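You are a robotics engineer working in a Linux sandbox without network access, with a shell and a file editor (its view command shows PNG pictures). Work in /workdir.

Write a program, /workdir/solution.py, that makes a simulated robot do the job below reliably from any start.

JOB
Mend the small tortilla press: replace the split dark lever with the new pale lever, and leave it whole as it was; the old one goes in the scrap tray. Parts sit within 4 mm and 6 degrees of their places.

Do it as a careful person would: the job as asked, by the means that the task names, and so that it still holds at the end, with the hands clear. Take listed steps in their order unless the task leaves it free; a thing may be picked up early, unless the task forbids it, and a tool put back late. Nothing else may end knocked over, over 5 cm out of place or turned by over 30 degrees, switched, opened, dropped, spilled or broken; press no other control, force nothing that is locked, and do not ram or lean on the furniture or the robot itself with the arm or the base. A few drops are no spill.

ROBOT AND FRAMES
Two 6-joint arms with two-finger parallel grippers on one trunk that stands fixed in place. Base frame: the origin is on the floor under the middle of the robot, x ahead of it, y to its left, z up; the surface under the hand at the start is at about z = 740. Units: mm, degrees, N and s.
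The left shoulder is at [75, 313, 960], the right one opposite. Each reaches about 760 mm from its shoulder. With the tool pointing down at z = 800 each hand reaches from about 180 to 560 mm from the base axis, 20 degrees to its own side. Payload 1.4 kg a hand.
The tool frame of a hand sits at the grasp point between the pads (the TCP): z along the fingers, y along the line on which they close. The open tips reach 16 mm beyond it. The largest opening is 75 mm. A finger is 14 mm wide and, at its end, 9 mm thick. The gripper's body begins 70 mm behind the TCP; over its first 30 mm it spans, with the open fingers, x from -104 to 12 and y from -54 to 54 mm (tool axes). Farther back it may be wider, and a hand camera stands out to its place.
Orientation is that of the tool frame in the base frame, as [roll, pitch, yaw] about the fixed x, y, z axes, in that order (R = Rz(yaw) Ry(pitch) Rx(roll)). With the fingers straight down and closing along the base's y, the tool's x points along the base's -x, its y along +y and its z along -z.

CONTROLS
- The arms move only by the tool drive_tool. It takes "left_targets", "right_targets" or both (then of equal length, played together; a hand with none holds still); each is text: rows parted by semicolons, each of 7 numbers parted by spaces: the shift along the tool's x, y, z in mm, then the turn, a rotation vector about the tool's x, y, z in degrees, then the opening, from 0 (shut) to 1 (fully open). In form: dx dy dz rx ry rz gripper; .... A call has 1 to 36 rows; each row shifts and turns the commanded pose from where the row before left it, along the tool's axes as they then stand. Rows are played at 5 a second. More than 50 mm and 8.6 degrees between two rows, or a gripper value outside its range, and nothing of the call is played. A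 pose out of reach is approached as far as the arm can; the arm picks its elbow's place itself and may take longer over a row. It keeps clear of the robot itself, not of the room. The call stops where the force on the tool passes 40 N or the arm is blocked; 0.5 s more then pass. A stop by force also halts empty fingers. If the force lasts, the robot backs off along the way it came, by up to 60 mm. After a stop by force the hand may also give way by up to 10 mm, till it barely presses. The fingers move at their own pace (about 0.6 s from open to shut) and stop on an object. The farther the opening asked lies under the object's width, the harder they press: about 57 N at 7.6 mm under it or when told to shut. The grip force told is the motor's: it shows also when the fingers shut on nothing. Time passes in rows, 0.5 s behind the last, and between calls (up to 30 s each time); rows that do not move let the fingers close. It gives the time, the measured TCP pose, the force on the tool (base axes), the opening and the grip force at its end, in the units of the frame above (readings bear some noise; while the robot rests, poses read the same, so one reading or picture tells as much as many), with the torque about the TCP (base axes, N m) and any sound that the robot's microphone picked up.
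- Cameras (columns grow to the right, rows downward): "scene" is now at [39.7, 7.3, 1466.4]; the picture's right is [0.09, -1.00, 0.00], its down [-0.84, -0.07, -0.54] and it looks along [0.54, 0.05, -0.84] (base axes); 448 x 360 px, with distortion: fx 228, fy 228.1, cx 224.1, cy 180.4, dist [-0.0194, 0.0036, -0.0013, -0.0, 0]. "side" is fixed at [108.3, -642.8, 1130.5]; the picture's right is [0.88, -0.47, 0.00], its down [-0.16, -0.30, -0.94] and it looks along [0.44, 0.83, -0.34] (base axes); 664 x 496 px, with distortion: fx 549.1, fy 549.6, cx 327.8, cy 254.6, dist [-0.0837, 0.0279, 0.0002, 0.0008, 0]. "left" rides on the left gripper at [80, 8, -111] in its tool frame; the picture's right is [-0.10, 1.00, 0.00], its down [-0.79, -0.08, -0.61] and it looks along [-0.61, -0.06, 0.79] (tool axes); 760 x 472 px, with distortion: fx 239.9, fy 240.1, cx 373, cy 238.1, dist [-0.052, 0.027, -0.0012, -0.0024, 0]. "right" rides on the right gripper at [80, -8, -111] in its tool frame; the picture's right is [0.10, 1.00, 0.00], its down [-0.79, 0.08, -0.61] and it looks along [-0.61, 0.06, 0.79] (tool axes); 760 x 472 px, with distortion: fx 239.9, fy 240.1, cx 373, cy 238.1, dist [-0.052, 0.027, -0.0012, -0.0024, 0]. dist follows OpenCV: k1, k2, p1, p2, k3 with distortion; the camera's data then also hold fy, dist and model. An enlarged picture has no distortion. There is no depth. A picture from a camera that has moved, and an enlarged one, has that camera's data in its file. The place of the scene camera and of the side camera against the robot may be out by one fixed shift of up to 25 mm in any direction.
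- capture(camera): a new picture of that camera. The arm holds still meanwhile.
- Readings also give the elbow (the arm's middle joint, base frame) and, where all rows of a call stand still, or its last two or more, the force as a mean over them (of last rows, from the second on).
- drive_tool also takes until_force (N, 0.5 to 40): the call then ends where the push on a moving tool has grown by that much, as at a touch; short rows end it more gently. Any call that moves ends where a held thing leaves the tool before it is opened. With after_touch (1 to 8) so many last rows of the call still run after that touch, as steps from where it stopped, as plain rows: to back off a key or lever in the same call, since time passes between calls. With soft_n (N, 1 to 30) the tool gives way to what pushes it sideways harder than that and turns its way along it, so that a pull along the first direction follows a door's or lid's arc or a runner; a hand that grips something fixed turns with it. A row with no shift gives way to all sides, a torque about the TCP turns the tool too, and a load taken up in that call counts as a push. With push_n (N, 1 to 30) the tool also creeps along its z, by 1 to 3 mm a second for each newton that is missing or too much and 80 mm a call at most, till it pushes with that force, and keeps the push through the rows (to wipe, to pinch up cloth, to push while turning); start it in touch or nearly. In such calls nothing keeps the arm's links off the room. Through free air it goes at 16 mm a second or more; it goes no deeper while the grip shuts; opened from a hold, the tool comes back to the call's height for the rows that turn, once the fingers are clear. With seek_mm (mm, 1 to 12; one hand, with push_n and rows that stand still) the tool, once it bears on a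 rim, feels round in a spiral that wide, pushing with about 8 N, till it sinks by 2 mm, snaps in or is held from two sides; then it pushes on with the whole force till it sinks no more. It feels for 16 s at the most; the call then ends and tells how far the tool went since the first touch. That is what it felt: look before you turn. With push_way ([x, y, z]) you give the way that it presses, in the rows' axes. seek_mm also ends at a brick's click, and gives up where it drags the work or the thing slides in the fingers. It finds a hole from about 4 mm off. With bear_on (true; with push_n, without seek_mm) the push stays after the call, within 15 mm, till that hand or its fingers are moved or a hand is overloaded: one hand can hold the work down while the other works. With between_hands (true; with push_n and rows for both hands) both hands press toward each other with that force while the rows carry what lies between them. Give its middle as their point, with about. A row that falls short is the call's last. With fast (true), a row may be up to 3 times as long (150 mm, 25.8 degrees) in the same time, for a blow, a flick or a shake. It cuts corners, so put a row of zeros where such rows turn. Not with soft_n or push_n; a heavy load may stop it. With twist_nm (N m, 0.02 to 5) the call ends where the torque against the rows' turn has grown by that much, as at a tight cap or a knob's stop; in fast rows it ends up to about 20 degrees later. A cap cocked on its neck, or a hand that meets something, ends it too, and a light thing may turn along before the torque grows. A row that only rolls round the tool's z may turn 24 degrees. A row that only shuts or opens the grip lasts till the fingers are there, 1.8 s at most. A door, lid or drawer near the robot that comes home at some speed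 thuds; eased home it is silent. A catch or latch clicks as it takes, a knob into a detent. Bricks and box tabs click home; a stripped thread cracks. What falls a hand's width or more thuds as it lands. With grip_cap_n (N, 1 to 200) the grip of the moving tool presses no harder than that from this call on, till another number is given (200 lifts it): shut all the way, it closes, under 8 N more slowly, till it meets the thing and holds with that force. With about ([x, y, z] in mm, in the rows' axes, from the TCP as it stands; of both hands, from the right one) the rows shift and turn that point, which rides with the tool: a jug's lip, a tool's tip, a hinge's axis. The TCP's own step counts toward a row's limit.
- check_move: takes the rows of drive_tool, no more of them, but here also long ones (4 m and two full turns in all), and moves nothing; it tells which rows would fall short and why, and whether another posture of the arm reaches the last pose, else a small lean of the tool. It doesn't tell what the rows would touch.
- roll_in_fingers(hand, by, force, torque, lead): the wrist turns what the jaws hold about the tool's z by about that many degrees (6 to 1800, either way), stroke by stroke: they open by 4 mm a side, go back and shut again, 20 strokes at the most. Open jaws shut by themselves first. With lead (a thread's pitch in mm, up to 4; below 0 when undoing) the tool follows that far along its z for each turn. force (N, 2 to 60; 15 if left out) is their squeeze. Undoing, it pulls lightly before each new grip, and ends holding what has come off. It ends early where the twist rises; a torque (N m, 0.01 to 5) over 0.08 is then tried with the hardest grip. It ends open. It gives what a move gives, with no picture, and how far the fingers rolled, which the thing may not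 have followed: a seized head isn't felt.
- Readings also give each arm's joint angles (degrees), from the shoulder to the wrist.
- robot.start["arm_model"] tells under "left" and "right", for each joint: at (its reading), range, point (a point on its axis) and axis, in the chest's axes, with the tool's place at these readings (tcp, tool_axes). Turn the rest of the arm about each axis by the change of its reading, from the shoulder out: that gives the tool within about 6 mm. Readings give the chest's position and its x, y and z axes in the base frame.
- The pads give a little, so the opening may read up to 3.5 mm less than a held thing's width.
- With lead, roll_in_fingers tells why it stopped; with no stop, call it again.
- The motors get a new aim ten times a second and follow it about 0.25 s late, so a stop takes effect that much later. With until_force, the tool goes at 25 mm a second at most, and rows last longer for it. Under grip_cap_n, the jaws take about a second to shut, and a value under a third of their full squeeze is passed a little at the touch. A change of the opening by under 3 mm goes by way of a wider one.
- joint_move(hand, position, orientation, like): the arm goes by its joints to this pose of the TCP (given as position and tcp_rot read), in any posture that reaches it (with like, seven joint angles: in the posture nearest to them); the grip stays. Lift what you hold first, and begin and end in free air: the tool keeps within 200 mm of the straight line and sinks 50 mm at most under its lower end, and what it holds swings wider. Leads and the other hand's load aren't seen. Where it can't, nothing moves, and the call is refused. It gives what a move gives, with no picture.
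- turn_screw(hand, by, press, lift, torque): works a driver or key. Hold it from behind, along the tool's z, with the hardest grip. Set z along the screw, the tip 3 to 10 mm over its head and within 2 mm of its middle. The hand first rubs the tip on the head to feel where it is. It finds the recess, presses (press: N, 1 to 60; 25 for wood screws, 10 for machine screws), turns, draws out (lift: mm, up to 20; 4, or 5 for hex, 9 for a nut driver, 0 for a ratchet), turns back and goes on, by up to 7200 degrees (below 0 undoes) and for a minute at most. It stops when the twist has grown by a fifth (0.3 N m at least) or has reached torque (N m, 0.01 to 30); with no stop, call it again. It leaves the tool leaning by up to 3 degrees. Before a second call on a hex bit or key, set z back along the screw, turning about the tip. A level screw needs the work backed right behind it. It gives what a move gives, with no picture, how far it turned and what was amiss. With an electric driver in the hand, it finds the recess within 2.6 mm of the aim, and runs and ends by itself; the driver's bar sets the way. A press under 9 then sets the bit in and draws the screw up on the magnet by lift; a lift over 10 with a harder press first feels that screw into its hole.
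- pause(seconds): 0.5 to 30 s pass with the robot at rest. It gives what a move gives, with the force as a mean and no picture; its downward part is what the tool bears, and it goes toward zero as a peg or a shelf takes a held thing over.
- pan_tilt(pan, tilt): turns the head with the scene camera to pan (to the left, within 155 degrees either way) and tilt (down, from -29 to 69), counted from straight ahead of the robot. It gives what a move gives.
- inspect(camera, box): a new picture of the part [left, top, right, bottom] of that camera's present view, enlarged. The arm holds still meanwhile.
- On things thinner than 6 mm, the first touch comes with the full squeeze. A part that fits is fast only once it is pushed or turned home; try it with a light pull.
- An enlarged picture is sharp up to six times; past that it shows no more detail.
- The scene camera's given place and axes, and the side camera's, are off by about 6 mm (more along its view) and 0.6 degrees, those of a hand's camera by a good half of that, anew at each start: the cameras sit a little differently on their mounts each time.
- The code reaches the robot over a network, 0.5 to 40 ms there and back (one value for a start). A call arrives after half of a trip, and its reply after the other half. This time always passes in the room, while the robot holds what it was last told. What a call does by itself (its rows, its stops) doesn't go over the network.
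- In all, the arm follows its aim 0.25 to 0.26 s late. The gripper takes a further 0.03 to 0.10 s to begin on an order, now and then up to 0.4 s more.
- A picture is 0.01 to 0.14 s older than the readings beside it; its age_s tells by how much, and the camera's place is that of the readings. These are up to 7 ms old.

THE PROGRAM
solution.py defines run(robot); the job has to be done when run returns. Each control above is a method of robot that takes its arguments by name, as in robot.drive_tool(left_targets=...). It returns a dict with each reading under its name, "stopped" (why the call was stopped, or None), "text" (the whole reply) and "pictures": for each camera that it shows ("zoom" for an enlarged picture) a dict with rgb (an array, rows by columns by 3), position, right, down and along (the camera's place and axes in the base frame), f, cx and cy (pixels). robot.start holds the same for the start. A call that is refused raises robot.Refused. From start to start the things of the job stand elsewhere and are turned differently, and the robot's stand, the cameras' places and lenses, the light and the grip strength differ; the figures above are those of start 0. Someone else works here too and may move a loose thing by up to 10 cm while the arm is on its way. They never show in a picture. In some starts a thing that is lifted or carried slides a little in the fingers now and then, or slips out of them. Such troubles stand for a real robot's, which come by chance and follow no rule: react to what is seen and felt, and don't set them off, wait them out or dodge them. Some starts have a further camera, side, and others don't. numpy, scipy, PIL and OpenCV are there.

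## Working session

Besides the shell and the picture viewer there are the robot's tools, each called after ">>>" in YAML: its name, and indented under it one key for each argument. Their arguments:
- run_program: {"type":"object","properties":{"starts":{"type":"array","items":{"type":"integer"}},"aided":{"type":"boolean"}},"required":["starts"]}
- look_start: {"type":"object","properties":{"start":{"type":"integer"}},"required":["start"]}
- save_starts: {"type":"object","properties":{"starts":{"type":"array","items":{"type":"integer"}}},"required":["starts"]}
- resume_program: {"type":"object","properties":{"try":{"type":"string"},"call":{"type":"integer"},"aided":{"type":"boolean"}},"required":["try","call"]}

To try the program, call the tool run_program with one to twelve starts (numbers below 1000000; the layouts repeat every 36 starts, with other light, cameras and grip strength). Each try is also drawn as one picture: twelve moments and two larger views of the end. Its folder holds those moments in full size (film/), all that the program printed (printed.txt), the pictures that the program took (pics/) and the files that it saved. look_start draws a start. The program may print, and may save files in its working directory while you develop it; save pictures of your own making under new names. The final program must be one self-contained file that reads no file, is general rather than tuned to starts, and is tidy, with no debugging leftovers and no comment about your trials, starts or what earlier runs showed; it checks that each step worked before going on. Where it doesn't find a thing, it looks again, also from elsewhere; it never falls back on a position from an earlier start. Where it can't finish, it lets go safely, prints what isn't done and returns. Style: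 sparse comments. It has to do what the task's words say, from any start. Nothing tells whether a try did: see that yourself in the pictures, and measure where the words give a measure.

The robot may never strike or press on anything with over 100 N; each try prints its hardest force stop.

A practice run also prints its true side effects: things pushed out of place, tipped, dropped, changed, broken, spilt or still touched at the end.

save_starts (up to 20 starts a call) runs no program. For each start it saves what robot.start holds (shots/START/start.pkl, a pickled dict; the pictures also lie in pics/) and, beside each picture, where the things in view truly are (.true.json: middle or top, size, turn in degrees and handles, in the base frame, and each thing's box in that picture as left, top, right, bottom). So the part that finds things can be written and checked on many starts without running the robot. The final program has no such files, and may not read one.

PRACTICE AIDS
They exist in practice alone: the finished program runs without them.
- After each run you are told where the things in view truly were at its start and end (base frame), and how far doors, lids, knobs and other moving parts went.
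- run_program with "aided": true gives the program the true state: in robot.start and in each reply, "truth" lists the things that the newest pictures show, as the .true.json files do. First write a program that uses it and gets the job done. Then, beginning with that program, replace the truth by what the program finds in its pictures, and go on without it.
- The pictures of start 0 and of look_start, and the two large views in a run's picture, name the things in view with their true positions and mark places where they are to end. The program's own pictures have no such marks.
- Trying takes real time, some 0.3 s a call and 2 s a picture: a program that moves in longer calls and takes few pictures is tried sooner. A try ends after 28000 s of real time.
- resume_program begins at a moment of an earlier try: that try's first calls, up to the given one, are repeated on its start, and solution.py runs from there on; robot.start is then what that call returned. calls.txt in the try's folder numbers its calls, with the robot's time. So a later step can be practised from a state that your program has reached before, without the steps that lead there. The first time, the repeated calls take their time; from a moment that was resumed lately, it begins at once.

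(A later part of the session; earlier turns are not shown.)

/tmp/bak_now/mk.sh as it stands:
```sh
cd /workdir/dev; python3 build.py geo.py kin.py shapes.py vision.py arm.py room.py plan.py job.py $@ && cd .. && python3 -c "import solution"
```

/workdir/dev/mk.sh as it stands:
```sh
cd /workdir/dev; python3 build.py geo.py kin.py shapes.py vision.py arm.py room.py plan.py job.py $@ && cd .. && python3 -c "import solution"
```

```bash
cd /workdir/dev; sh mk.sh; wc /workdir/solution.py; sed -n 1,520p /workdir/solution.py
```

```text
 1716 10513 83502 /workdir/solution.py
from contextlib import suppress
from itertools import product

import cv2
import numpy as np
from scipy.spatial.transform import Rotation

X, Y, Z = np.eye(3)
ORIGIN = np.zeros(3)


# ---------------------------------------------------------------- frames

def frame(p=ORIGIN, R=np.eye(3)):
    T = np.zeros(np.broadcast_shapes(np.shape(p)[:-1], R.shape[:-2]) + (4, 4))
    T[..., :3, :3], T[..., :3, 3], T[..., 3, 3] = R, p, 1
    return T


def turn(vector):
    v = np.asarray(vector, float)
    return Rotation.from_rotvec(v.reshape(-1, 3), degrees=True).as_matrix().reshape(v.shape + (3,))


def about(axis, angle, p=ORIGIN):
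    return frame(p, turn(np.multiply.outer(angle, axis)))


def turn_of(R):
    return Rotation.from_matrix(R[:3, :3]).as_rotvec(degrees=True)


def inv(T):
    return frame(-T[:3, :3].T @ T[:3, 3], T[:3, :3].T)


def apply(T, points):
    return np.asarray(points, float) @ T[:3, :3].T + T[:3, 3]


def spread(poses, points):
    return np.asarray(points, float) @ poses[..., :3, :3].swapaxes(-1, -2) + poses[..., None, :3, 3]


def unit(v):
    return v / (np.linalg.norm(v, axis=-1, keepdims=True) + 1e-12)


def norm(v):
    return float(np.linalg.norm(v))


def heading(v):
    return float(np.degrees(np.arctan2(v[1], v[0])))


def wrap(angle):
    return (angle + 180) % 360 - 180


# ---------------------------------------------------------------- arm geometry

BASE = {"left": np.array([60.0, 300.0, 960.0]), "right": np.array([60.0, -300.0, 960.0])}
WRIST = np.array([-44.0, 0.0, -166.3])
UPPER, FORE, FORE_BEND, LINK5, SHOULDER_OUT = 264.0, 252.24, 13.76, 74.0, 20.0
LOW = np.array([-145.0, -88.0, 16.0, -88.0, -88.0, -118.0])
HIGH = np.array([145.0, 118.0, 175.0, 88.0, 88.0, 118.0])


def wrist_angles(swing, T):
    """Dip of the wrist link, wrist yaw and roll, in radians."""
    c, s = np.cos(swing)[..., None], np.sin(swing)[..., None]
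    ahead, aside = c * T[..., 0, :3] + s * T[..., 1, :3], c * T[..., 1, :3] - s * T[..., 0, :3]
    return (np.arctan2(-T[..., 2, 2], ahead[..., 2]), np.arcsin(np.clip(aside[..., 2], -1, 1)),
            np.arctan2(aside[..., 0], aside[..., 1]))


def joints(hand, T):
    """Swing, shoulder, elbow, wrist pitch, wrist yaw and roll for tool poses; NaN out of reach."""
    w = T[..., :3, :3] @ WRIST + T[..., :3, 3] - BASE[hand]
    swing = np.arctan2(w[..., 1], w[..., 0])
    dip, yaw, roll = wrist_angles(swing, T)
    out, up = np.hypot(w[..., 0], w[..., 1]) - SHOULDER_OUT - LINK5 * np.cos(dip), w[..., 2] + LINK5 * np.sin(dip)
    cos_bend = (out * out + up * up - UPPER ** 2 - FORE ** 2) / (2 * UPPER * FORE)
    bend = np.arccos(np.where(np.abs(cos_bend) < 1.005, np.clip(cos_bend, -1, 1), np.nan))
    shoulder = np.arctan2(out, up) - np.arctan2(FORE * np.sin(bend), UPPER + FORE * cos_bend)
    elbow = bend + np.radians(FORE_BEND)
    return wrap(np.degrees(np.stack([swing, shoulder, elbow, dip + np.pi / 2 - shoulder - elbow, yaw, roll], -1)))


def tool_at(hand, q):
    swing, shoulder, elbow, pitch, yaw, roll = np.moveaxis(q, -1, 0)
    return (about(Z, swing, BASE[hand]) @ about(Y, shoulder, X * SHOULDER_OUT)
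            @ about(Y, elbow - 90 - FORE_BEND, Z * UPPER) @ about(Y, pitch + FORE_BEND, X * FORE)
            @ about(Z, yaw, X * LINK5) @ about(Y, 90) @ about(Z, roll) @ frame(-WRIST))


def grip(at, toward, pitch=0.0):
    """Tool pose with the fingers down and their webs toward a heading, then leaned to point that way."""
    return frame(at, turn(Z * toward) @ turn(-Y * pitch) @ np.diag([-1.0, 1.0, -1.0]))


# ---------------------------------------------------------------- shapes
# An edge sample is a row: point, tangent, the normals of its two faces, rounding radius.

def spaced(a, b, step):
    n = max(3, int((b - a) / step))
    return a + (b - a) * (np.arange(n) + 0.5) / n


class Box:
    def __init__(self, x, y, z, rounding=3.4):
        self.lo, self.hi = np.array([x, y, z], float).T
        self.rounding = rounding

    def edges(self, step):
        lo, hi, axes, rows = self.lo + self.rounding, self.hi - self.rounding, np.eye(3), []
        for a, b, c in ((0, 1, 2), (1, 2, 0), (2, 0, 1)):
            for sb, at_b in ((-1, lo[b]), (1, hi[b])):
                for sc, at_c in ((-1, lo[c]), (1, hi[c])):
                    rows += [[*(s * axes[a] + at_b * axes[b] + at_c * axes[c]), *axes[a], *sb * axes[b],
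                              *sc * axes[c], self.rounding] for s in spaced(lo[a], hi[a], step)]
        return rows

    def hides(self, eye, points):
        d, inset = points - eye + 1e-7, 0.3 * self.rounding
        t0, t1 = (self.lo + inset - eye) / d, (self.hi - inset - eye) / d
        near, far = np.minimum(t0, t1).max(1), np.maximum(t0, t1).min(1)
        return (near < far) & (near < 1) & (far > 0)

    def distance(self, points):
        return np.linalg.norm(points - np.clip(points, self.lo, self.hi), axis=-1)


class Rod:
    def __init__(self, axis, span, radius, rounding):
        self.axis, self.span, self.radius, self.rounding = axis, span, radius, rounding
        self.lo, self.hi = np.insert(np.outer([1.0, 1.0], [-radius, radius]), axis, span, 0).T

    def edges(self, step):
        t, u, w = np.roll(np.eye(3), -self.axis, axis=0)
        a, b = self.span[0] + self.rounding, self.span[1] - self.rounding
        rows = [[*s * t, *t, *n1, *n2, self.radius]
                for s in spaced(a, b, step) for n1, n2 in ((u, w), (w, -u), (-u, -w), (-w, u))]
        for angle in spaced(0, 2 * np.pi, 0.6 * step / self.radius):
            radial = np.cos(angle) * u + np.sin(angle) * w
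            rows += [[*(s * t + radial * (self.radius - self.rounding)), *np.cross(t, radial), *radial, *side * t,
                      self.rounding] for s, side in ((a, -1), (b, 1))]
        return rows

    def hides(self, eye, points):
        d, across = points - eye + 1e-7, [i for i in range(3) if i != self.axis]
        a, b = (d[:, across] ** 2).sum(1), d[:, across] @ eye[across]
        root = np.sqrt(np.maximum(b * b - a * (eye[across] @ eye[across] - (self.radius - 0.3) ** 2), 0))
        t0, t1 = ((s - eye[self.axis]) / d[:, self.axis] for s in (self.span[0] + 0.5, self.span[1] - 0.5))
        near, far = np.maximum((-b - root) / a, np.minimum(t0, t1)), np.minimum((root - b) / a, np.maximum(t0, t1))
        return (near < far) & (near < 1) & (far > 0)

    def distance(self, points):
        along, off = points[..., self.axis], np.linalg.norm(np.delete(points, self.axis, -1), axis=-1)
        return np.hypot(along - np.clip(along, *self.span), np.maximum(off - self.radius, 0))


class Body:
    def __init__(self, shapes, step, visible=None, inset=3):
        self.shapes, self.visible = shapes, visible or shapes
        parts = [np.array(s.edges(step)) for s in self.visible]
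        self.edges = np.vstack(parts)
        self.owner = np.concatenate([np.full(len(p), i) for i, p in enumerate(parts)])
        lo, hi = self.edges[:, :3].min(0) - 3, self.edges[:, :3].max(0) + 3
        self.middle, self.corners = (lo + hi) / 2, np.stack(np.meshgrid(*zip(lo, hi)), -1).reshape(-1, 3)
        lengthwise = np.abs(self.edges[:, 3]) > 0.9
        some = np.vstack([rows[np.linspace(0, len(rows) - 1, 30).astype(int)]
                          for rows in (self.edges, self.edges[~lengthwise])])
        self.inside = some[:, :3] - (some[:, 6:9] + some[:, 9:12]) * inset
        self.around = np.array([[[x, y, self.middle[2]] for x in np.linspace(lo[0], hi[0], 8)] for y in (lo[1] - 20, hi[1] + 20)]
                               + [[[x, y, self.middle[2]] for y in np.linspace(lo[1] + 4, hi[1] - 4, 8)] for x in (lo[0] - 10, hi[0] + 10)])

    def hides(self, eye, points):
        return np.any([s.hides(eye, points) for s in self.shapes], axis=0)

    def distance(self, points):
        return np.min([s.distance(points) for s in self.shapes], axis=0)

    def gap(self, poses, balls):
        return (self.distance(spread(poses, balls[:, :3])) - balls[:, 3]).min(-1)

    def outline(self, eye):
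        """Points, tangents and outward normals of the contours seen from eye."""
        p, t, n1, n2, r = np.split(self.edges, [3, 6, 9, 12], axis=1)
        keep = ((p - eye) * n1).sum(1) * ((p - eye) * n2).sum(1) < 0
        p, t, out, r, owner = p[keep], t[keep], (n1 + n2)[keep], r[keep], self.owner[keep]
        n = unit(np.cross(t, p - eye))
        n *= np.sign((n * out).sum(1, keepdims=True))
        p = p + r * n
        seen = ~np.any([s.hides(eye, p + 0.5 * n) & (owner != i) for i, s in enumerate(self.visible)], axis=0)
        return p[seen], t[seen], n[seen]


# Press, lever and pin share one frame when assembled: the origin is the pivot,
# x runs to the lever's handle, y is the way the pin goes in, z is up.
PIVOT_HEIGHT = 98.0
LID_HANDLE = Box((98.5, 125.5), (-114.5, -80), (-50.6, -35.8))
PRESS = Body([Box((-22, 262), (-82, -50), (-98, -84)), Box((-22, 262), (50, 82), (-98, -84)),
              Box((27, 197), (-85, 85), (-84, -58.5)), Box((27, 197), (-85, 85), (-56.5, -32)),
              Box((94, 130), (-74, 74), (-33, -14)), LID_HANDLE, Box((-20, 20), (-65, 65), (-84, -58)),
              Box((-17, 17), (-33, -15), (-60, 17.7)), Box((-17, 17), (15, 33), (-60, 17.7))], 4)
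LEVER = Body([Box((-16, 205), (-14, 14), (-14, 14), 3.1), Rod(0, (196, 287), 11.8, 5.5)], 4)
LEVER_ENDS = np.array([[-16, 0, 14], [287, 0, 0]])
LEVER_SPINE = np.outer(np.linspace(-4, 275, 15), X)
LEVER_BALLS = np.c_[LEVER_SPINE, np.full(len(LEVER_SPINE), 15)]
BALANCE = 121.0
PIN = Body([Rod(1, (-57.5, -33.5), 12, 3.2), Rod(1, (-36, 40), 4.5, 2.5)], 2)
TRAY = Body([Box((-180, 180), (-52.5, 52.5), (0, 4), 1.2)]
            + [Box((-180, 180), (side - 1.5, side + 1.5), (0, 35), 1.2) for side in (-51, 51)]
            + [Box((side - 1.5, side + 1.5), (-52.5, 52.5), (0, 35), 1.2) for side in (-178.5, 178.5)], 6,
            [Box((-180, 180), (-52.5, 52.5), (31, 35), 1.5)], (7, 7, 0))  # its outer walls mirror the table
TABLE = 740.0
BODIES = {"press": PRESS, "old": LEVER, "new": LEVER, "pin": PIN, "tray": TRAY,
          "leaflet": Body([Box((-5, 150), (-210, 210), (-30, 297))], 100),
          "table": Body([Box((0, 1000), (-800, 800), (0, TABLE))], 300),
          "robot": Body([Box((-200, 166), (-600, 600), (0, 854)), Box((-200, 104), (200, 400), (0, 980)),
                         Box((-200, 104), (-400, -200), (0, 980))], 300)}
ROBOT_EDGE = np.array([162.0, 0.0, 856.0])


# ---------------------------------------------------------------- pictures

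FINGER_OUTLINE = np.array([[-29.7, 0, -18], [-18.5, 0, 0], [-10.3, 0, 10], [-4.4, 0, 16], [8.2, 0, 16],
                           [5, 3.8, 15], [6, 4.9, 4], [7, 6, -8], [7, 10.3, -20], [7, 14.8, -30]])
FINGER_HULL = np.vstack([FINGER_OUTLINE, [[-60, 0, -50], [8, 22, -45], [8, 23, -68], [8, 0, -68]]])
PALM_HULL = np.array([[x, y, z] for x, z in ((-30, -50), (8, -70), (5, -110), (-15, -170)) for y in (-50, 50)])

# Colours as log(red / green), log(green / blue) and log(green), each less the table's.
COLOURS = {"table": (0, -0.04, -0.25), "new": (-0.07, -0.41, 0.1), "old": (-0.02, -0.52, -0.65),
           "press": (0.15, -0.35, -0.6), "tray": (-0.23, -0.74, -0.4), "pin": (0.8, -0.58, -0.85),
           "leaflet": (-0.2, -0.7, 0.45)}
COLOUR_SPREAD = np.array([0.07, 0.1, 0.35], np.float32)


def camera_pose(picture):
    u, _, v = np.linalg.svd(np.column_stack([picture["right"], picture["down"], picture["along"]]))
    return frame(picture["position"], u @ v)


def colour_of(rgb, dark=3):
    red, green, blue = cv2.split(np.log(cv2.GaussianBlur(rgb.astype(np.float32), (0, 0), 0.8) + dark))
    return np.dstack([red - green, green - blue, green])


def table_colour(picture):
    colour = colour_of(picture["rgb"])
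    yellow = colour[..., 1] - np.abs(colour[..., 0] - 0.28)
    return np.median(colour[yellow >= 0.75 * np.percentile(yellow, 98)], axis=0)


class Lens:
    def __init__(self, picture, pose):
        self.pose, self.dist = pose, picture.get("dist")
        self.focus = np.array([picture["f"], picture.get("fy", picture["f"])])
        self.centre = np.array([picture["cx"], picture["cy"]])
        self.size = np.array(picture["rgb"].shape[1::-1])

    def project(self, points):
        local = apply(inv(self.pose), points)
        q = np.clip(local[..., :2] / np.maximum(local[..., 2:], 1), -4, 4)
        if self.dist is not None:
            k1, k2, p1, p2, _ = self.dist
            x, y = q[..., 0], q[..., 1]
            r2 = np.minimum(x * x + y * y, 4)
            k = 1 + k1 * r2 + k2 * r2 * r2
            q = np.stack([x * k + 2 * p1 * x * y + p2 * (r2 + 2 * x * x),
                          y * k + 2 * p2 * x * y + p1 * (r2 + 2 * y * y)], -1)
        return q * self.focus + self.centre

    def scale(self, point):
        return self.focus[0] / max(apply(inv(self.pose), point)[2], 30)

    def box(self, points, margin):
        """The part of the picture to enlarge so that it shows the points."""
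        pixels = np.clip(self.project(points), 0, self.size)
        pad = margin * self.scale(np.mean(points, 0))
        lo, hi = pixels.min(0) - pad, pixels.max(0) + pad
        half = self.size / 2 * np.clip(((hi - lo) / self.size).max(), 1 / 6, 0.95)
        middle = np.clip((lo + hi) / 2, half, self.size - half)
        return [int(round(v)) for v in (*(middle - half), *(middle + half))]


class View(Lens):
    def __init__(self, picture, pose, table):
        super().__init__(picture, pose)
        self.rgb = picture["rgb"]
        self.tones = colour_of(self.rgb, 12) * np.float32([1, 0.7, 0.35])
        colour = colour_of(self.rgb) - table
        odds = {name: (1 + (((colour - np.float32(c)) / COLOUR_SPREAD) ** 2).sum(2) / 6) ** -5
                for name, c in COLOURS.items()}
        total = sum(odds.values()) + 1e-4
        self.odds = {name: np.float32(o / total) for name, o in odds.items()}
        self.hidden = np.zeros(self.rgb.shape[:2], np.uint8)

    def sample(self, image, pixels):
        at = pixels.reshape(len(pixels), -1, 2).astype(np.float32)
        got = [cv2.remap(image, at[i:i + 30000], None, cv2.INTER_LINEAR, borderMode=cv2.BORDER_REPLICATE)
               for i in range(0, len(at), 30000)]
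        return np.concatenate(got).reshape(pixels.shape[:-1] + image.shape[2:])

    def shows(self, pixels):
        return ((pixels > 3) & (pixels < self.size - 4)).all(-1) & (self.sample(self.hidden, pixels) == 0)

    def odds_at(self, name, points):
        pixels = self.project(points)
        return self.sample(self.odds[name], pixels) * self.shows(pixels)

    def hide(self, points, margin=1):
        corners = cv2.convexHull(self.project(points).astype(np.int32))
        cv2.fillConvexPoly(self.hidden, corners, 255)
        cv2.polylines(self.hidden, [corners], True, 255, margin)

    def confine(self, name, points):
        """Discounts a colour outside the points' hull."""
        corners = cv2.convexHull(self.project(points).astype(np.int32))
        self.odds[name] *= cv2.fillConvexPoly(np.full_like(self.odds[name], 0.2), corners, 1)

    def hide_behind(self, edge):
        """Hides a grey ledge that runs along y, and what lies behind it."""
        rays = (np.dstack(np.meshgrid(*map(np.arange, self.size))) - self.centre) / self.focus
        grey = cv2.dilate(np.uint8(self.odds["tray"] > 0.5), np.ones((11, 11))) > 0
        for margin, looks_so in ((-1, True), (6, grey)):
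            ahead, _, up = edge + margin - self.pose[:3, 3]
            normal = np.array([-up, 0, ahead]) @ self.pose[:3, :3]
            self.hidden[(rays @ normal[:2] < -normal[2]) & looks_so & (ahead > 0)] = 255

    def hide_gripper(self, tool, width):
        for hull in [(FINGER_HULL + Y * width / 2) * [1, side, 1] for side in (-1, 1)] + [PALM_HULL]:
            self.hide(apply(tool, hull), int(self.focus[0] * 0.025) + 1)

    def across(self, points, tangents, outward=None):
        pixels = self.project(points)
        normals = unit(self.project(points + 0.3 * tangents) - pixels)[:, ::-1] * [1, -1]
        if outward is not None:
            normals *= np.sign(((self.project(points + 0.3 * outward) - pixels) * normals).sum(1, keepdims=True))
        return pixels, normals

    def edge_near(self, pixels, normals, reach, name=None):
        """Offset along each normal to the clearest edge close by, and that edge's contrast."""
        k = np.arange(-reach - 1, reach + 2)
        line = pixels[:, None] + k[None, :, None] * normals[:, None]
        side = (normals[:, ::-1] * [1, -1])[:, None]
        profile = sum(self.sample(self.tones, line + s * side) for s in (-1.5, 0, 1.5)) / 3
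        slope, k = np.linalg.norm(profile[:, 2:] - profile[:, :-2], axis=2), k[1:-1]
        peak = (slope[:, 1:-1] >= slope[:, 2:]) & (slope[:, 1:-1] >= slope[:, :-2])
        merit = slope[:, 1:-1] * peak * np.exp(-0.8 * (k[1:-1] / reach) ** 2)
        if name:
            inner, outer = (self.sample(self.odds[name], line[:, 2:-2] + s * normals[:, None]) for s in (-3, 3))
            merit *= (0.15 + inner) * (1.3 - outer)
        rows, best = np.arange(len(pixels)), merit.argmax(1) + 1
        before, top, after = (slope[rows, best + i] for i in (-1, 0, 1))
        fine = np.clip(0.5 * (before - after) / (before - 2 * top + after - 1e-9), -1, 1)
        return k[best] + fine, top * (merit.max(1) > 0)

    def contour(self, name, T, others):
        eye = self.pose[:3, 3]
        p, t, n = BODIES[name].outline(apply(inv(T), eye))
        p, t, n = apply(T, p), t @ T[:3, :3].T, n @ T[:3, :3].T
        keep = self.shows(self.project(p)) if len(p) else np.zeros(0, bool)
        for other, at in others.items():
            if other != name:
                keep &= ~BODIES[other].hides(apply(inv(at), eye), apply(inv(at), p + 0.5 * n))
        return p[keep], t[keep], n[keep]


def nudge(T, centre, x):
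    return T @ frame(centre + x[..., :3], turn(x[..., 3:])) @ frame(-centre)


def solve_step(J, offsets, contrast, reach, prior, so_far):
    step = np.zeros(J.shape[1])
    for _ in range(5):
        weight = np.clip(contrast / 0.08, 0, 1) / (1 + ((offsets - J @ step) / (0.3 * reach)) ** 2) ** 2
        step = np.linalg.solve(J.T @ (J * weight[:, None]) + np.diag(prior + 0.02 * reach),
                               J.T @ (weight * offsets) - prior * so_far)
    return step


def fair_weights(view, T, points, tangents):
    """Lets a long body's cross edges count nearly as much as its sides, as far as they are large in the picture."""
    size = np.minimum(np.linalg.norm(view.project(points + tangents) - view.project(points), axis=1), 1.5)
    size /= np.percentile(size, 90) + 1e-9
    lengthwise = np.abs(tangents @ T[:3, 0]) > 0.9
    weights = size * np.where(lengthwise, 0.6 / max(size @ lengthwise, 8), 0.4 / max(size @ ~lengthwise, 12))
    return weights / weights.sum()


def refine(view, name, T, doubt, others, reaches=(6, 4, 2.5, 1.5, 1, 1), centre=None):
    """Fits a thing's contours to the picture's edges. doubt: mm and degrees along its own axes.

    Gives the pose and the share of its contour that lies on edges."""
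    centre = BODIES[name].middle if centre is None else centre
    x, share = np.zeros(6), 0.0
    for reach in reaches:
        now = nudge(T, centre, x)
        p, t, n = view.contour(name, now, others)
        if len(p) < 12:
            return T, 0.0
        scale = view.scale(p.mean(0))
        reach = int(np.clip(round(reach * scale), 3, 40))
        pixels, normals = view.across(p, t, n)
        offsets, contrast = view.edge_near(pixels, normals, reach, name)
        moved = view.project(spread(nudge(T, centre, x + 0.01 * np.eye(6)), apply(inv(now), p)))
        J = ((moved - pixels) * normals).sum(2).T / 0.01
        step = solve_step(J, offsets, contrast, reach, (12 + scale ** 2) / np.maximum(doubt, 1e-3) ** 2, x)
        x += step
        on_edge = np.clip(contrast / 0.05, 0, 1) * np.exp(-((offsets - J @ step) / (1 + 0.3 * scale)) ** 2)
        share = on_edge @ fair_weights(view, now, p, t)
    return nudge(T, centre, x), float(share)


def best_apart(score, points, apart, count):
    found = []
    for _ in range(count):
        found.append(score.argmax())
        score = np.where(np.linalg.norm(points - points[found[-1]], axis=2).mean(1) < apart, -9, score)
    return found


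def stray(name, T, poses):
    """A small cost for lying away from T, which decides where the picture doesn't."""
    corners = BODIES[name].corners
    way = np.linalg.norm(spread(poses, corners) - apply(T, corners), axis=2).mean(1)
    return np.minimum(way / 120, 0.04) + way / 700


def sweep(view, name, T, poses, others, count):
    """The few among poses near T whose contours best follow the picture's edges and colours."""
    p, t, n = view.contour(name, T, others)
    if len(p) < 12:
        return [T]
    p, t, n = (a[::1 + len(p) // 160] for a in (p, t, n))
    _, normals = view.across(p, t, n)
    blur = max(1.0, 1.2 * view.scale(p.mean(0)))
    soft = cv2.GaussianBlur(np.dstack([view.tones, view.odds[name]]), (0, 0), blur)
    moved = spread(poses, apply(inv(T), p))
    pixels = view.project(moved)
    step = view.sample(soft, pixels - 1.5 * blur * normals) - view.sample(soft, pixels + 1.5 * blur * normals)
    fit = np.minimum(np.linalg.norm(step[..., :3], axis=2) / 0.15, 1) + 1.5 * step[..., 3]
    score = np.where(view.shows(pixels), fit, 0.6) @ fair_weights(view, T, p, t) - 2 * stray(name, T, poses)
    return poses[best_apart(score, moved, 6, count)]


def grid(*spans):
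    """All offsets with x, y, z, roll, pitch, yaw each within (limit, step), or 0."""
    axes = [np.arange(-(s[0] // s[1]), s[0] // s[1] + 1) * s[1] if s else [0.0] for s in spans]
    return np.stack(np.meshgrid(*axes), -1).reshape(-1, 6).astype(float)


def colour_match(view, name, poses, least=0.4):
    """How well the thing, at each pose, covers its colour and stands out. At least that share must be in view."""
    body, means = BODIES[name], []
    for points in (body.inside, *body.around):
        pixels = view.project(spread(poses, points))
        seen = view.shows(pixels)
        if means and body is LEVER and len(poses) < 9:
            seen &= ~np.array([body.hides(apply(inv(T), view.pose[:3, 3]), points) for T in poses])
        means.append((view.sample(view.odds[name], pixels) * seen).sum(1) / np.maximum(seen.sum(1), least * len(points)))
    return means[0] - 0.4 * np.mean(means[1:], 0) - 0.3 * np.max(means[1:], 0)


def locate(view, name, T, offsets, doubt, others, count=2, centre=None):
    centre = BODIES[name].middle if centre is None else centre
    starts = sweep(view, name, T, nudge(T, centre, offsets), others, count)
    poses, shares = map(np.array, zip(*(refine(view, name, start, doubt, others, centre=centre) for start in [T, *starts])))
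    trust = 0.2 if name == "press" else 1  # the press fills a close view, so its colour tells little
    best = np.argmax(shares + trust * colour_match(view, name, poses) - stray(name, T, poses))
    return poses[best], shares[best]


def search(view, name, spots, rest, count):
    """Likely poses of a thing whose middle is on one of the spots."""
    body = BODIES[name]
    likely = view.odds_at(name, spots[:, None] + np.array([ORIGIN, X, -X, Y, -Y]) * np.ptp(body.corners[:, 1]) / 4).mean(1)
    spots = spots[np.argsort(-likely)[:int(np.clip((likely > 0.33).sum(), 1, 900))]]
    poses = (about(Z, np.arange(0, 360, 6.0), spots[:, None]) @ frame(-body.middle)).reshape(-1, 4, 4)
    parts = [rest(name, part) for part in np.array_split(poses, 10)]
    poses, score = np.concatenate(parts), np.concatenate([colour_match(view, name, part, 0.7) for part in parts])
    return poses[best_apart(score, spread(poses, body.corners), 25, count)]


def hole_on_top(view, T):
    """Whether the pale lever lies on its side, with its hole showing as a dark spot in the upper face."""
    cross = np.array([X, Y, -X, -Y])
    spots = grid((16, 1), (5, 1), 0, 0, 0, 0)[:, None, :3] + Z * 14 + np.vstack([2 * cross, 9 * cross])
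    pixels = view.project(apply(T, spots))
    light = view.sample(view.tones, pixels)[..., 2]
    return bool(((light[:, 4:].min(1) - light[:, :4].mean(1)) * view.shows(pixels).all(1)).max() > 0.13)


def mount_error(view, width):
    """How far a hand camera sits from its nominal mount, from the outline of the fingers it sees."""
    corners = [(FINGER_OUTLINE + Y * width / 2) * [1, side, 1] for side in (-1, 1)]
    p = np.vstack([c[:-1] + u * np.diff(c, axis=0) for c in corners for u in (0.15, 0.4, 0.6, 0.85)])
    t = np.vstack([unit(np.diff(c, axis=0)) for c in corners for _ in range(4)])
    scale, fits = view.scale(ORIGIN), []
    for x in grid((8, 4), (6, 3), (5, 5), 0, 0, 0)[:, :3]:
        for reach in (4, 3, 2, 1.2, 0.8, 0.8):
            reach = max(3, round(reach * scale))
            pixels, normals = view.across(p - x, t)
            offsets, contrast = view.edge_near(pixels, normals, reach)
            J = ((view.project(p - x - 0.01 * np.eye(3)[:, None]) - pixels) * normals).sum(2).T / 0.01
            x = x + solve_step(J, offsets, contrast, reach, np.full(3, 0.02), x)
        fits.append((x, np.mean(np.clip(contrast / 0.05, 0, 1) * np.exp(-(offsets / (0.6 + 0.2 * scale)) ** 2))))
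    return max(fits, key=lambda fit: fit[1])


# ---------------------------------------------------------------- arms

OPEN, AJAR, SNUG = 75.0, 54.0, 38.0
JOINT_LEVER = np.array([7.0, 7.5, 5.0, 4.2, 3.0, 1.2])  # mm at the fingers for one degree
JOINT_PACE = np.array([1.3, 1.3, 1.0, 1.0, 1.0, 0.7])
JOINT_PLAY = np.array([0.18, 0.06, 0.06, 0.03, 0.11, 0.07])
JOINT_SETS = np.unpackbits(np.arange(1, 64, dtype=np.uint8)[:, None], axis=1)[:, 2:]
```

```bash
sed -n 520,1000p /workdir/solution.py
```

```text
JOINT_SETS = np.unpackbits(np.arange(1, 64, dtype=np.uint8)[:, None], axis=1)[:, 2:]


class Trouble(Exception):
    pass


def gripper_balls(width):
    """Balls (x, y, z, radius) that fill the gripper."""
    finger = np.array([[0, 4, 11, 6], [0, 4, -2, 6], [-19, 4, -6, 6], [0, 5, -17, 8], [-39, 7, -27, 11],
                       [-6, 9, -44, 14], [-61, 9, -51, 18]]) + [0, width / 2, 0, 0]
    half = np.vstack([finger, [[x, 36, -88, 23] for x in (-86, -46, -6)]])
    both = np.stack([half, half * [1, -1, 1, 1]], 1).reshape(-1, 4)
    return np.vstack([both, [[45, 0, -108, 16], [84, 0, -117, 24], [-44, 0, -145, 42]]])


class Arm:
    """Poses are true ones, in the room. The wrist's bias and a shift carry the readings over to them."""

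    def __init__(self, robot, hand):
        self.robot, self.hand, self.q = robot, hand, np.zeros(6)
        self.note(robot.start)
        self.aim, self.opening = self.read, OPEN
        self.bias, self.shift, self.origin = np.zeros(6), np.zeros(3), np.zeros(3)
        self.lens = robot.start["pictures"][hand]
        self.mount = inv(self.read) @ camera_pose(self.lens)
        self.drag = np.ones((2, 6))
        self.other = self.table_colour = self.load = self.hold = None

    def note(self, reply):
        self.read = frame(reply[self.hand + "_position"],
                          Rotation.from_euler("xyz", reply[self.hand + "_tcp_rot"], degrees=True).as_matrix())
        motors = joints(self.hand, self.read)
        self.q = np.clip(self.q, motors - JOINT_PLAY, motors + JOINT_PLAY)
        self.width = reply[self.hand + "_gripper_width"]

    def pose_at(self, q):
        return frame(self.shift) @ tool_at(self.hand, q + self.bias)

    @property
    def pose(self):
        return self.pose_at(self.q)

    def learn_pose(self, T):
        dip, yaw, roll = np.degrees(wrist_angles(np.radians(self.q[0]), T))
        self.bias[3:] = wrap([dip + 90 - self.q[1] - self.q[2], yaw, roll] - self.q[3:])
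        self.shift = self.shift + T[:3, 3] - self.pose[:3, 3]

    def joints_for(self, T):
        return joints(self.hand, frame(-self.shift) @ T) - self.bias

    def leeway(self, T):
        """Degrees left to the nearest joint limit, or to an elbow too straight to steer; negative out of reach."""
        q = self.joints_for(T)
        return np.nan_to_num(np.minimum(q - LOW - [0, 0, 14, 0, 0, 0], HIGH - q).min(-1), nan=-99.0)

    def trunk_gap(self, T):
        """How far the hand is from where the robot holds it back to protect itself."""
        return BODIES["robot"].gap(tool_at(self.hand, np.nan_to_num(self.joints_for(T))), gripper_balls(AJAR)) - 5

    def friction(self, q, way):
        """How far each joint's aim must lead for it to move that way."""
        reach = norm(apply(tool_at(self.hand, q), WRIST)[:2] - BASE[self.hand][:2])
        usual = np.array([[0.55, 0.0035 * reach, 0.95, 1.15, 1.05, 0.8],
                          [0.55, max(0.8, 0.0072 * reach - 0.7), 1.3, 1.35, 1.05, 0.8]]) * self.drag
        return way * np.where(way > 0, usual[0], usual[1])

    def send(self, aims, hold=0, **options):
        rows = []
        for q in aims:
            T = tool_at(self.hand, np.clip(q, LOW, HIGH))
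            whole = inv(self.aim) @ T
            for left in range(int(max(norm(whole[:3, 3]) / 45, norm(turn_of(whole)) / 8)) + 1, 0, -1):
                step = inv(self.aim) @ T
                rows.append(np.round(np.r_[step[:3, 3], turn_of(step)] / left, 3))
                self.aim = self.aim @ frame(rows[-1][:3], turn(rows[-1][3:]))
        rows += [np.zeros(6)] * hold
        for i in range(0, len(rows), 36):
            text = ";".join(" ".join(f"{v:.3f}" for v in (*row, self.opening / OPEN)) for row in rows[i:i + 36])
            reply = self.robot.drive_tool(**{self.hand + "_targets": text}, **options)
            self.note(reply)
            if reply["stopped"] or any("out of reach" in key for key in reply):
                self.anchor(reply)
                self.other.anchor(reply)
                raise Trouble(f"the {self.hand} arm fell short: {reply['stopped'] or 'out of reach'}")

    def anchor(self, reply):
        """Commands the pose that was read, as a stop leaves both arms' rows counting from an unknown one."""
        self.note(reply)
        self.aim = self.read
        position, orientation, like = (reply[f"{self.hand}_{key}"] for key in ("position", "tcp_rot", "joint angles"))
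        self.note(self.robot.joint_move(hand=self.hand, position=position, orientation=orientation, like=like))

    def lead(self, aims, way, turned, hold=1):
        """Plays joint aims, and learns the friction of the joints that moved on from where they last turned."""
        self.q = turned
        self.send(aims, hold)
        lag, usual = aims[-1] - self.q, self.friction(self.q, way)
        for j in np.flatnonzero(way * (self.q - turned) > 0.12):
            gain, side = np.clip(lag[j] / usual[j], 0.55, 1.45) ** 0.4, int(way[j] < 0)
            self.drag[side, j] = np.clip(self.drag[side, j] * gain, 0.4, 1.9)

    def follow(self, path, hold=1):
        """Runs through joint positions with each aim leading by its joint's friction."""
        if np.isnan(path).any():
            raise Trouble(f"a move is out of the {self.hand} hand's reach")
        anchor, turned, way, aims = self.q, self.q, np.zeros(6), []
        for i, q in enumerate(path):
            ahead = path[min(i + 2, len(path) - 1)] - anchor
            moving = np.abs(ahead) * JOINT_LEVER > 0.35
            turned = np.where(moving & (ahead * way < 0), anchor, turned)
            way = np.where(moving, np.sign(ahead), way)
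            anchor = np.where(moving, q, anchor)
            aims.append(q + self.friction(q, way))
        self.lead(aims, way, turned, hold)

    def glide(self, *poses, step=12.0):
        """Straight lines from pose to pose."""
        path = []
        for a, b in zip((self.pose,) + poses, poses):
            shift, spin = b[:3, 3] - a[:3, 3], turn_of(inv(a) @ b)
            n = int(max(norm(shift), 4 * norm(spin)) / step) + 1
            s = np.arange(1, n + 1)[:, None] / n
            path.extend(self.joints_for(frame(a[:3, 3] + shift * s, a[:3, :3] @ turn(spin * s))))
        self.follow(np.array(path))

    def swing(self, corners, step=4.0):
        """Straight lines in the joints from corner to corner, through free air."""
        path = []
        for a, b in zip([self.q, *corners], corners):
            n = int(np.ceil(np.abs((b - a) * JOINT_PACE).max() / step))
            path.extend(np.linspace(a, b, n + 1)[1:])
        self.follow(np.array(path + [corners[-1]]), hold=2)

    def offset(self, T, q):
        D = inv(T) @ self.pose_at(q)
        return np.r_[D[:3, 3], 1.2 * turn_of(D)]

    def miss(self, T):
        return norm(self.offset(T, self.q))

    def correction(self, T):
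        """The joint steps that best make up the way to T, sparing joints whose jerk would outweigh their help."""
        off = self.offset(T, self.q)
        J = np.column_stack([self.offset(T, q) - off for q in self.q + 0.1 * np.eye(6)]) / 0.1 * JOINT_SETS[:, None]
        steps = -np.linalg.solve(J.swapaxes(1, 2) @ J + 0.4 * np.eye(6), (off @ J)[..., None])
        left = ((J @ steps)[..., 0] + off) ** 2 + 0.12 ** 2 * (J ** 2).sum(2)
        return steps[left.sum(1).argmin(), :, 0]

    def settle(self, T, within=0.8, tries=12):
        """Creeps up on a pose close by: a joint that sticks is led a little farther each time."""
        for attempt in range(tries):
            if self.miss(T) < within * 1.12 ** attempt:
                break
            step, last = self.correction(T), joints(self.hand, self.aim)
            way = np.sign(step)
            usual = np.abs(self.friction(self.q, way))
            aim = self.q + step + way * np.clip(way * (last - self.q) + 0.05, 0.85 * usual, usual + 0.9)
            aim = np.where(way, aim, joints(self.hand, self.read))
            self.lead([(last + aim) / 2, aim], way, self.q)
        self.relax()

    def relax(self):
        self.send([joints(self.hand, self.read)])

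    def fingers(self, opening, **options):
        self.opening = opening
        self.send([], hold=3, **options)

    def balls(self):
        balls = gripper_balls(self.opening if self.load is None else self.width)
        if self.load is None:
            return balls
        return np.vstack([balls, np.c_[apply(self.hold, LEVER_SPINE), LEVER_BALLS[:, 3] + 1]])

    def look(self, points=None, margin=12.0):
        """A picture from the hand, enlarged onto the points if some are given."""
        camera = self.pose @ self.mount
        if points is None:
            picture = self.robot.capture(camera=self.hand)["pictures"][self.hand]
        else:
            box = Lens(self.lens, camera).box(points, margin)
            picture = self.robot.inspect(camera=self.hand, box=box)["pictures"]["zoom"]
        if self.table_colour is None:
            self.table_colour = table_colour(picture)
        view = View(picture, camera, self.table_colour)
        view.hide_gripper(self.pose, self.width)
        view.hide_behind(ROBOT_EDGE + self.origin)
        return view

    def learn_mount(self):
        box = Lens(self.lens, self.mount).box(np.vstack([FINGER_OUTLINE + Y * s * self.width / 2 for s in (-1, 1)]), 18)
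        picture = self.robot.inspect(camera=self.hand, box=box)["pictures"]["zoom"]
        error, share = mount_error(View(picture, self.mount, ORIGIN), self.width)
        if share < 0.5:
            raise Trouble(f"the {self.hand} camera doesn't show its fingers")
        self.mount = frame(error) @ self.mount


# ---------------------------------------------------------------- the room

WORDS = {"press": "press", "tray": "scrap tray", "old": "dark lever", "new": "pale lever", "pin": "pin"}
HEIGHT = {"press": TABLE + PIVOT_HEIGHT, "tray": TABLE, "old": TABLE + 14, "new": TABLE + 14}
REGION = np.stack(np.meshgrid(np.arange(150.0, 800, 5), np.arange(-460.0, 440, 5), [TABLE], indexing="ij"), -1)[:, :, 0]
PIN_BERTH = 8.0
UNDERSIDE = np.array([[[x, y, 0] for y in (-7, 7)] for x in np.arange(-9.0, 282, 5)])


def levelled(name, T, height, eye):
    """The pose laid level with its middle at that height on the same line of sight."""
    middle = BODIES[name].middle
    ray = apply(T, middle) - eye
    return about(Z, heading(T[:, 0]), eye + ray * (height - eye[2]) / ray[2]) @ frame(-middle)


class Room:
    """Where things are, as last seen."""

    def __init__(self, robot):
        self.robot = robot
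        self.at = {"robot": frame(), "table": frame()}
        robot.pan_tilt(pan=0, tilt=60)
        self.lens = self.table_colour = self.top = None
        self.setbacks, self.refuted, self.balked = 0, [], []
        self.on_side = self.fallen = False

    def varied(self, cost, by):
        """Stirs up costs after setbacks, so that the next try goes another way."""
        return cost + by * min(self.setbacks, 4) * np.random.default_rng(self.setbacks).random(cost.shape)

    def things(self):
        return {name: T for name, T in self.at.items() if name in WORDS}

    def clearance(self, poses, balls, without=()):
        return np.min([BODIES[name].gap(inv(T) @ poses, balls) - PIN_BERTH * (name == "pin")
                       for name, T in self.at.items() if name not in without], 0)

    def inside_table(self, points):
        """How far each point is within the table's edge."""
        inward = unit(np.roll(self.top, -1, 0) - self.top)[:, ::-1] * [-1, 1]
        return ((points[..., None, :2] - self.top) * inward).sum(-1).min(-1)

    def on_press(self, name):
        return inv(self.at["press"]) @ self.at[name]

    def in_slot(self, name):
        return name in self.at and bool((np.abs(self.on_press(name)[:3, 3]) < [25, 8, 12]).all())

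    def in_tray(self, name):
        if not {name, "tray"} <= self.at.keys():
            return False
        ends = apply(inv(self.at["tray"]) @ self.at[name], LEVER_SPINE[[0, -1]])
        return bool((np.abs(ends) < [178, 50, 32]).all())

    def move(self, name, T):
        if name == "press" and name in self.at:
            for rider in ["pin"] + [lever for lever in ("old", "new") if self.in_slot(lever)]:
                self.at[rider] = T @ self.on_press(rider)
        self.at[name] = T

    def look(self, points, margin):
        if self.lens is None:
            self.lens = self.robot.capture(camera="scene")["pictures"]["scene"]
        box = Lens(self.lens, camera_pose(self.lens)).box(points, margin)
        picture = self.robot.inspect(camera="scene", box=box)["pictures"]["zoom"]
        if self.table_colour is None:
            self.table_colour = table_colour(picture)
        view = View(picture, camera_pose(picture), self.table_colour)
        if self.top is None:
            self.find_table(view)
        view.hide([[x, y, TABLE] for x in (0, self.top[:, 0].min()) for y in (-700, 700)])
        view.confine("old", np.insert(self.top, 2, TABLE, 1))  # the floor is as dark as that lever
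        return view

    def find_table(self, view):
        bare = cv2.morphologyEx(np.uint8(view.odds_at("table", REGION) > 0.6), cv2.MORPH_OPEN, np.ones((3, 3))) > 0
        wide = bare.sum(1) > 44
        if not wide.any():
            raise Trouble("the table isn't to be seen")
        bare[:wide.argmax()] = False
        self.top = cv2.convexHull(REGION[bare][:, :2].astype(np.float32))[:, 0].astype(float)
        white = (view.odds_at("leaflet", REGION) > 0.7) & (self.inside_table(REGION) > 15)
        white = cv2.morphologyEx(np.uint8(white), cv2.MORPH_OPEN, np.ones((1, 25))) > 0
        foot = REGION[white.argmax(0), np.arange(white.shape[1]), :2][white.any(0)]
        if len(foot) > 30:
            dx, dy, x, y = cv2.fitLine(foot.astype(np.float32), cv2.DIST_L1, 0, 0.01, 0.01)[:, 0]
            middle = (foot[0, 1] + foot[-1, 1]) / 2
            self.at["leaflet"] = (about(Z, -np.degrees(np.arctan(dx / dy)), (x + (middle - y) * dx / dy, middle, TABLE))
                                  @ about(Y, 25))

    def rest(self, name, poses):
        """Lets a lever down from level poses till it bears on the table or on what stands there."""
        if BODIES[name] is not LEVER:
            return poses
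        points = spread(poses, UNDERSIDE.reshape(-1, 3))
        floor = np.full(points.shape[:2], TABLE)
        on_pale = name == "old" and self.at["new"][2, 3] < HEIGHT["new"] + 5
        for support in ["press", "tray"] + ["new"] * int(on_pale):
            x, y, _ = apply(inv(self.at[support]), points).transpose(2, 0, 1)
            for box in (box for box in BODIES[support].shapes if box is not LID_HANDLE):
                over = (x > box.lo[0] - 1) & (x < box.hi[0] + 1) & (y > box.lo[1] - 1) & (y < box.hi[1] + 1)
                floor = np.maximum(floor, over * (box.hi[2] + self.at[support][2, 3]))
        floor, dips = floor.reshape(len(poses), -1, 2).max(2), np.arange(-30, 31, 1.5)
        heights = np.array([(floor + slope * (UNDERSIDE[:, 0, 0] - BALANCE)).max(1) for slope in np.tan(np.radians(dips))])
        lift = heights.min(0) + 14 - poses[:, 2, 3]
        return poses @ about(Y, dips[heights.argmin(0)], X * BALANCE + np.outer(lift, Z)) @ frame(-X * BALANCE)

    def fit(self, view, name, guess):
        """A thing's pose near a guess, and the shares of its contour and its colour that agree with the picture."""
        middle = BODIES[name].middle
        others = {"old": guess, "pin": guess} if name == "press" else {"press": self.at["press"]}
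        T, share = locate(view, name, guess, grid((24, 3), (9, 3), 0, 0, 0, (4, 2)), [15, 15, 10, 0.5, 0.5, 4], others, 1)
        height = apply(guess, middle)[2] if BODIES[name] is LEVER else HEIGHT[name] + middle[2]
        rested = self.rest(name, levelled(name, T, height, view.pose[:3, 3])[None])[0]
        afloat = max(abs(apply(rested, middle)[2] - height) - 6, 0)
        return rested, share - afloat / 100, colour_match(view, name, T[None], 0.7)[0]

    def ends_agree(self, view, name, T):
        """Whether a lever's colour stops where its ends should be, as far as the picture tells."""
        for end in (-16, 287) if BODIES[name] is LEVER else ():
            strip = grid((34, 1), (5, 5), 0, 0, 0, 0)[:, :3] + [end, 0, -14]
            covered, points = LEVER.hides(apply(inv(T), view.pose[:3, 3]), strip), apply(T, strip)
            seen = view.shows(view.project(points)) & (self.inside_table(points) > 10)
            on, off = (view.odds_at(name, points)[seen & part] for part in (covered, ~covered))
            if min(len(on), len(off)) > 30 and view.scale(points.mean(0)) > 0.9 and on.mean() - off.mean() < 0.15:
                return False
        return True

    def hunt(self, view, name, guesses=()):
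        """Looks for a thing anywhere on the table. A lever may also lie on things."""
        middle = BODIES[name].middle
        spots = REGION[::2, ::2].reshape(-1, 3) + Z * (HEIGHT[name] + middle[2] - TABLE)
        spots = spots[self.inside_table(spots) > 0]
        lever = BODIES[name] is LEVER
        guesses, fits = [*guesses, *(self.at[known] for known in [name] + ["press"] * lever if known in self.at)], []
        for up in (0, 40, 78) if lever else (0,):
            guesses += list(search(view, name, spots + Z * up, self.rest, 6))
            fits += [self.fit(view, name, guess) for guess in guesses[len(fits):]]
            T, share, match = max(fits, key=lambda fit: fit[1] + fit[2] - 0.1 * self.times_refuted(name, fit[0]))
            if share + match > 1.2 and T[2, 3] < HEIGHT[name] + 10:
                break
        if share < 0.4 or match < 0.35:
            raise Trouble(f"the {WORDS[name]} isn't to be seen")
        return T

    def times_refuted(self, name, T):
        return sum(norm(apply(T, LEVER_ENDS) - apply(wrong, LEVER_ENDS)) < 25 for thing, wrong in self.refuted if thing == name)

    def find(self, view, name, glance):
        """Hunts in the head's view, and for a lever once more close up. Failing that, in a glance from elsewhere."""
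        try:
            T = self.hunt(view, name)
            if BODIES[name] is LEVER:
                T = self.hunt(self.look(apply(T, LEVER_ENDS), 70), name, nudge(T, LEVER.middle, grid(0, 0, 0, 0, 0, (180, 180))[1:]))
            return T
        except Trouble:
            return self.hunt(glance(), name)

    def survey(self, glance):
        view = self.look(REGION[[0, 0, -1, -1], [0, -1, 0, -1]] + X * 10, 0)
        self.move("press", self.find(view, "press", glance))
        if "pin" not in self.at:
            self.at["pin"] = self.at["old"] = self.at["press"]
        for name in ("tray", "new", "old"):
            if not self.in_slot(name):
                self.at[name] = self.find(view, name, glance)
        if not self.in_slot("new"):
            self.on_side = hole_on_top(self.look(apply(self.at["new"], [ORIGIN]), 60), self.at["new"])


# ---------------------------------------------------------------- planning

def lever_grips():
    """Tool poses in the lever's frame, and what each costs."""
    poses, costs = [], []
    for x in (5, 62, 80, 120, 160, 190, 262):
        for toward in (0, 180):
            for pitch in (0, 10, 17, 24, 30, 35, 40, 45) if 60 < x < 170 else (0, 15, 30):
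                T = grip((x, 0, 8), toward, pitch)
                if LEVER.distance(apply(T, [84, 0, -117])) > 29:
                    poses.append(T)
                    costs.append(abs(x - BALANCE) / 50 + abs(pitch - 20) / 40 + max(pitch - 30, 0) / 8)
    return np.array(poses), np.array(costs)


def lever_shoves():
    """Where the shut fingers begin and end a shove, and where it leaves the lever, all in the lever's frame."""
    pushes = [(x, 0, turn(Z * slant) @ X * np.sign(BALANCE - x)) for x in (-16, 287) for slant in (-25, 0, 25)]
    pushes += [(x, -13 * side, Y * side) for x in (0, 45, 225, 272) for side in (-1, 1)]
    shoves = []
    for (x, y, way), far in product(pushes, (40, 75)):
        other_end = X * (287 if x < BALANCE else -16)
        place = about(Z, np.degrees(far * way[1] / (x - other_end[0])), other_end + X * far * way[0]) @ frame(-other_end)
        for up, pitch, toward in product((-1, 9), (0, 20, 40), range(0, 360, 30)):
            start = grip([x, y, up] - 16 * np.round(way), toward, pitch) @ frame(-Z * 11)
            if LEVER.gap(start, gripper_balls(0)) > 3:
                shoves.append((start, frame(far * way + 7 * np.round(way)) @ start, place))
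    return np.array(shoves)


GRIPS, GRIP_COST = lever_grips()
SHOVES = lever_shoves()
ONLY_DRAGS = np.abs(GRIPS[:, 0, 3] - BALANCE) > 60
SEATING_COST = np.where(GRIPS[:, 0, 3] > 70, 7, 0.8 * (GRIPS[:, 0, 0] > 0))
BACKED = frame(-Z * 55)


def shows_end(hold):
    """Whether this grip has the lever's end below the camera, so that a picture tells its place lengthwise."""
    return hold[0, 0] < 0 and hold[0, 3] < 85


def clearance(room, arm, poses, balls, without=()):
    return np.minimum(room.clearance(poses, balls, without), arm.trunk_gap(poses))


def gape(room, T):
    """The widest opening for which the fingers have room at T."""
    widths = np.linspace(AJAR, SNUG, 5)
    gaps = np.array([room.clearance(T, gripper_balls(width), ("old", "new", "pin", "table")) for width in widths])
    return widths[np.argmax(gaps >= min(6, gaps[-1] - 0.5))]


def tightness(room, arm, name, tools, width):
    """How awkward it is to come down to each tool pose at the lever; infinite where it can't be done."""
    leeway = np.minimum(arm.leeway(tools), arm.leeway(frame(Z * 40) @ tools) + 4)
    gap = np.zeros(leeway.shape)
    gap[leeway > 3] = clearance(room, arm, tools[leeway > 3], gripper_balls(width), (name, "table"))
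    cost = (np.maximum(22 - leeway, 0) ** 2 / 60 + np.maximum(16 - gap, 0) ** 2 / 100
            + 2 * np.maximum(7 - leeway, 0) + np.maximum(5 - gap, 0))
    return np.where((leeway > 3) & (gap > -1), cost, np.inf)


def grip_costs(room, arm, name, places):
    return GRIP_COST + tightness(room, arm, name, places[:, None] @ GRIPS, SNUG)


def shove_costs(room, arms, name):
    """For each arm and shove, how awkward it is together with the grip that it opens up."""
    starts, ends, places = np.moveaxis(room.at[name] @ SHOVES, 1, 0)
    places, which = np.unique(places, axis=0, return_inverse=True)
    jammed = min(room.clearance(room.at[name], LEVER_BALLS, (name, "table")), 0) - 4
    free = ((room.clearance(places, LEVER_BALLS, (name, "table")) > jammed)
            & (room.inside_table(spread(places, LEVER_SPINE[[4, 8]])).min(1) > 30))
    after = np.min([grip_costs(room, arm, name, places) + 4 * ONLY_DRAGS for arm in arms], (0, 2))
    path = np.array([frame(Z * 30) @ starts, starts, (starts + ends) / 2, ends])
    effort = np.array([tightness(room, arm, name, path, 0).max(0) for arm in arms])
    return effort + np.where(free, after, np.inf)[which.ravel()] + 4


def free_places(room, name):
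    """Places on the table where the lever could be laid, and how cramped each is."""
    spots = REGION[::3, ::4].reshape(-1, 3) + Z * 14
    spots = spots[(room.inside_table(spots) > 30) & (room.clearance(frame(spots), np.zeros((1, 4)), (name, "table")) > 26)]
    places = (about(Z, np.arange(0, 360, 10.0), spots[:, None]) @ frame(-X * BALANCE)).reshape(-1, 4, 4)
    support = room.inside_table(spread(places, LEVER_SPINE[[2, 10]])).min(1)
    places, support = places[support > 16], support[support > 16]
    column = np.vstack([LEVER_BALLS + [0, 0, up, -1] for up in (0, 42, 84)])
    gap = room.clearance(places, column, (name, "table"))
    cramped = np.maximum(45 - gap, 0) ** 2 / 250 + np.maximum(45 - support, 0) ** 2 / 300
    return places[gap > 12], cramped[gap > 12]


def at_slot(x, y, z, yaw=0.0):
    """The lever's pose on the press, by the middle of its square end."""
    return about(Z, yaw, (x, y, z)) @ frame(X * 16)


def slot_mouth(side):
    return at_slot(29, -4 * side, 3, 16 * side)


def open_sides(room):
    """The sides to which the lever's handle has room to swing on its way into the slot."""
    mouths = room.at["press"] @ [slot_mouth(-1), slot_mouth(1)]
    gaps = room.clearance(mouths, LEVER_BALLS, ("press", "pin", "old", "new", "table"))
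    return np.array([-1, 1])[gaps >= min(20, gaps.max())]


def seating_costs(room, arm, name):
    costs = grip_costs(room, arm, name, room.at["press"] @ [frame(), *map(slot_mouth, open_sides(room))])
```

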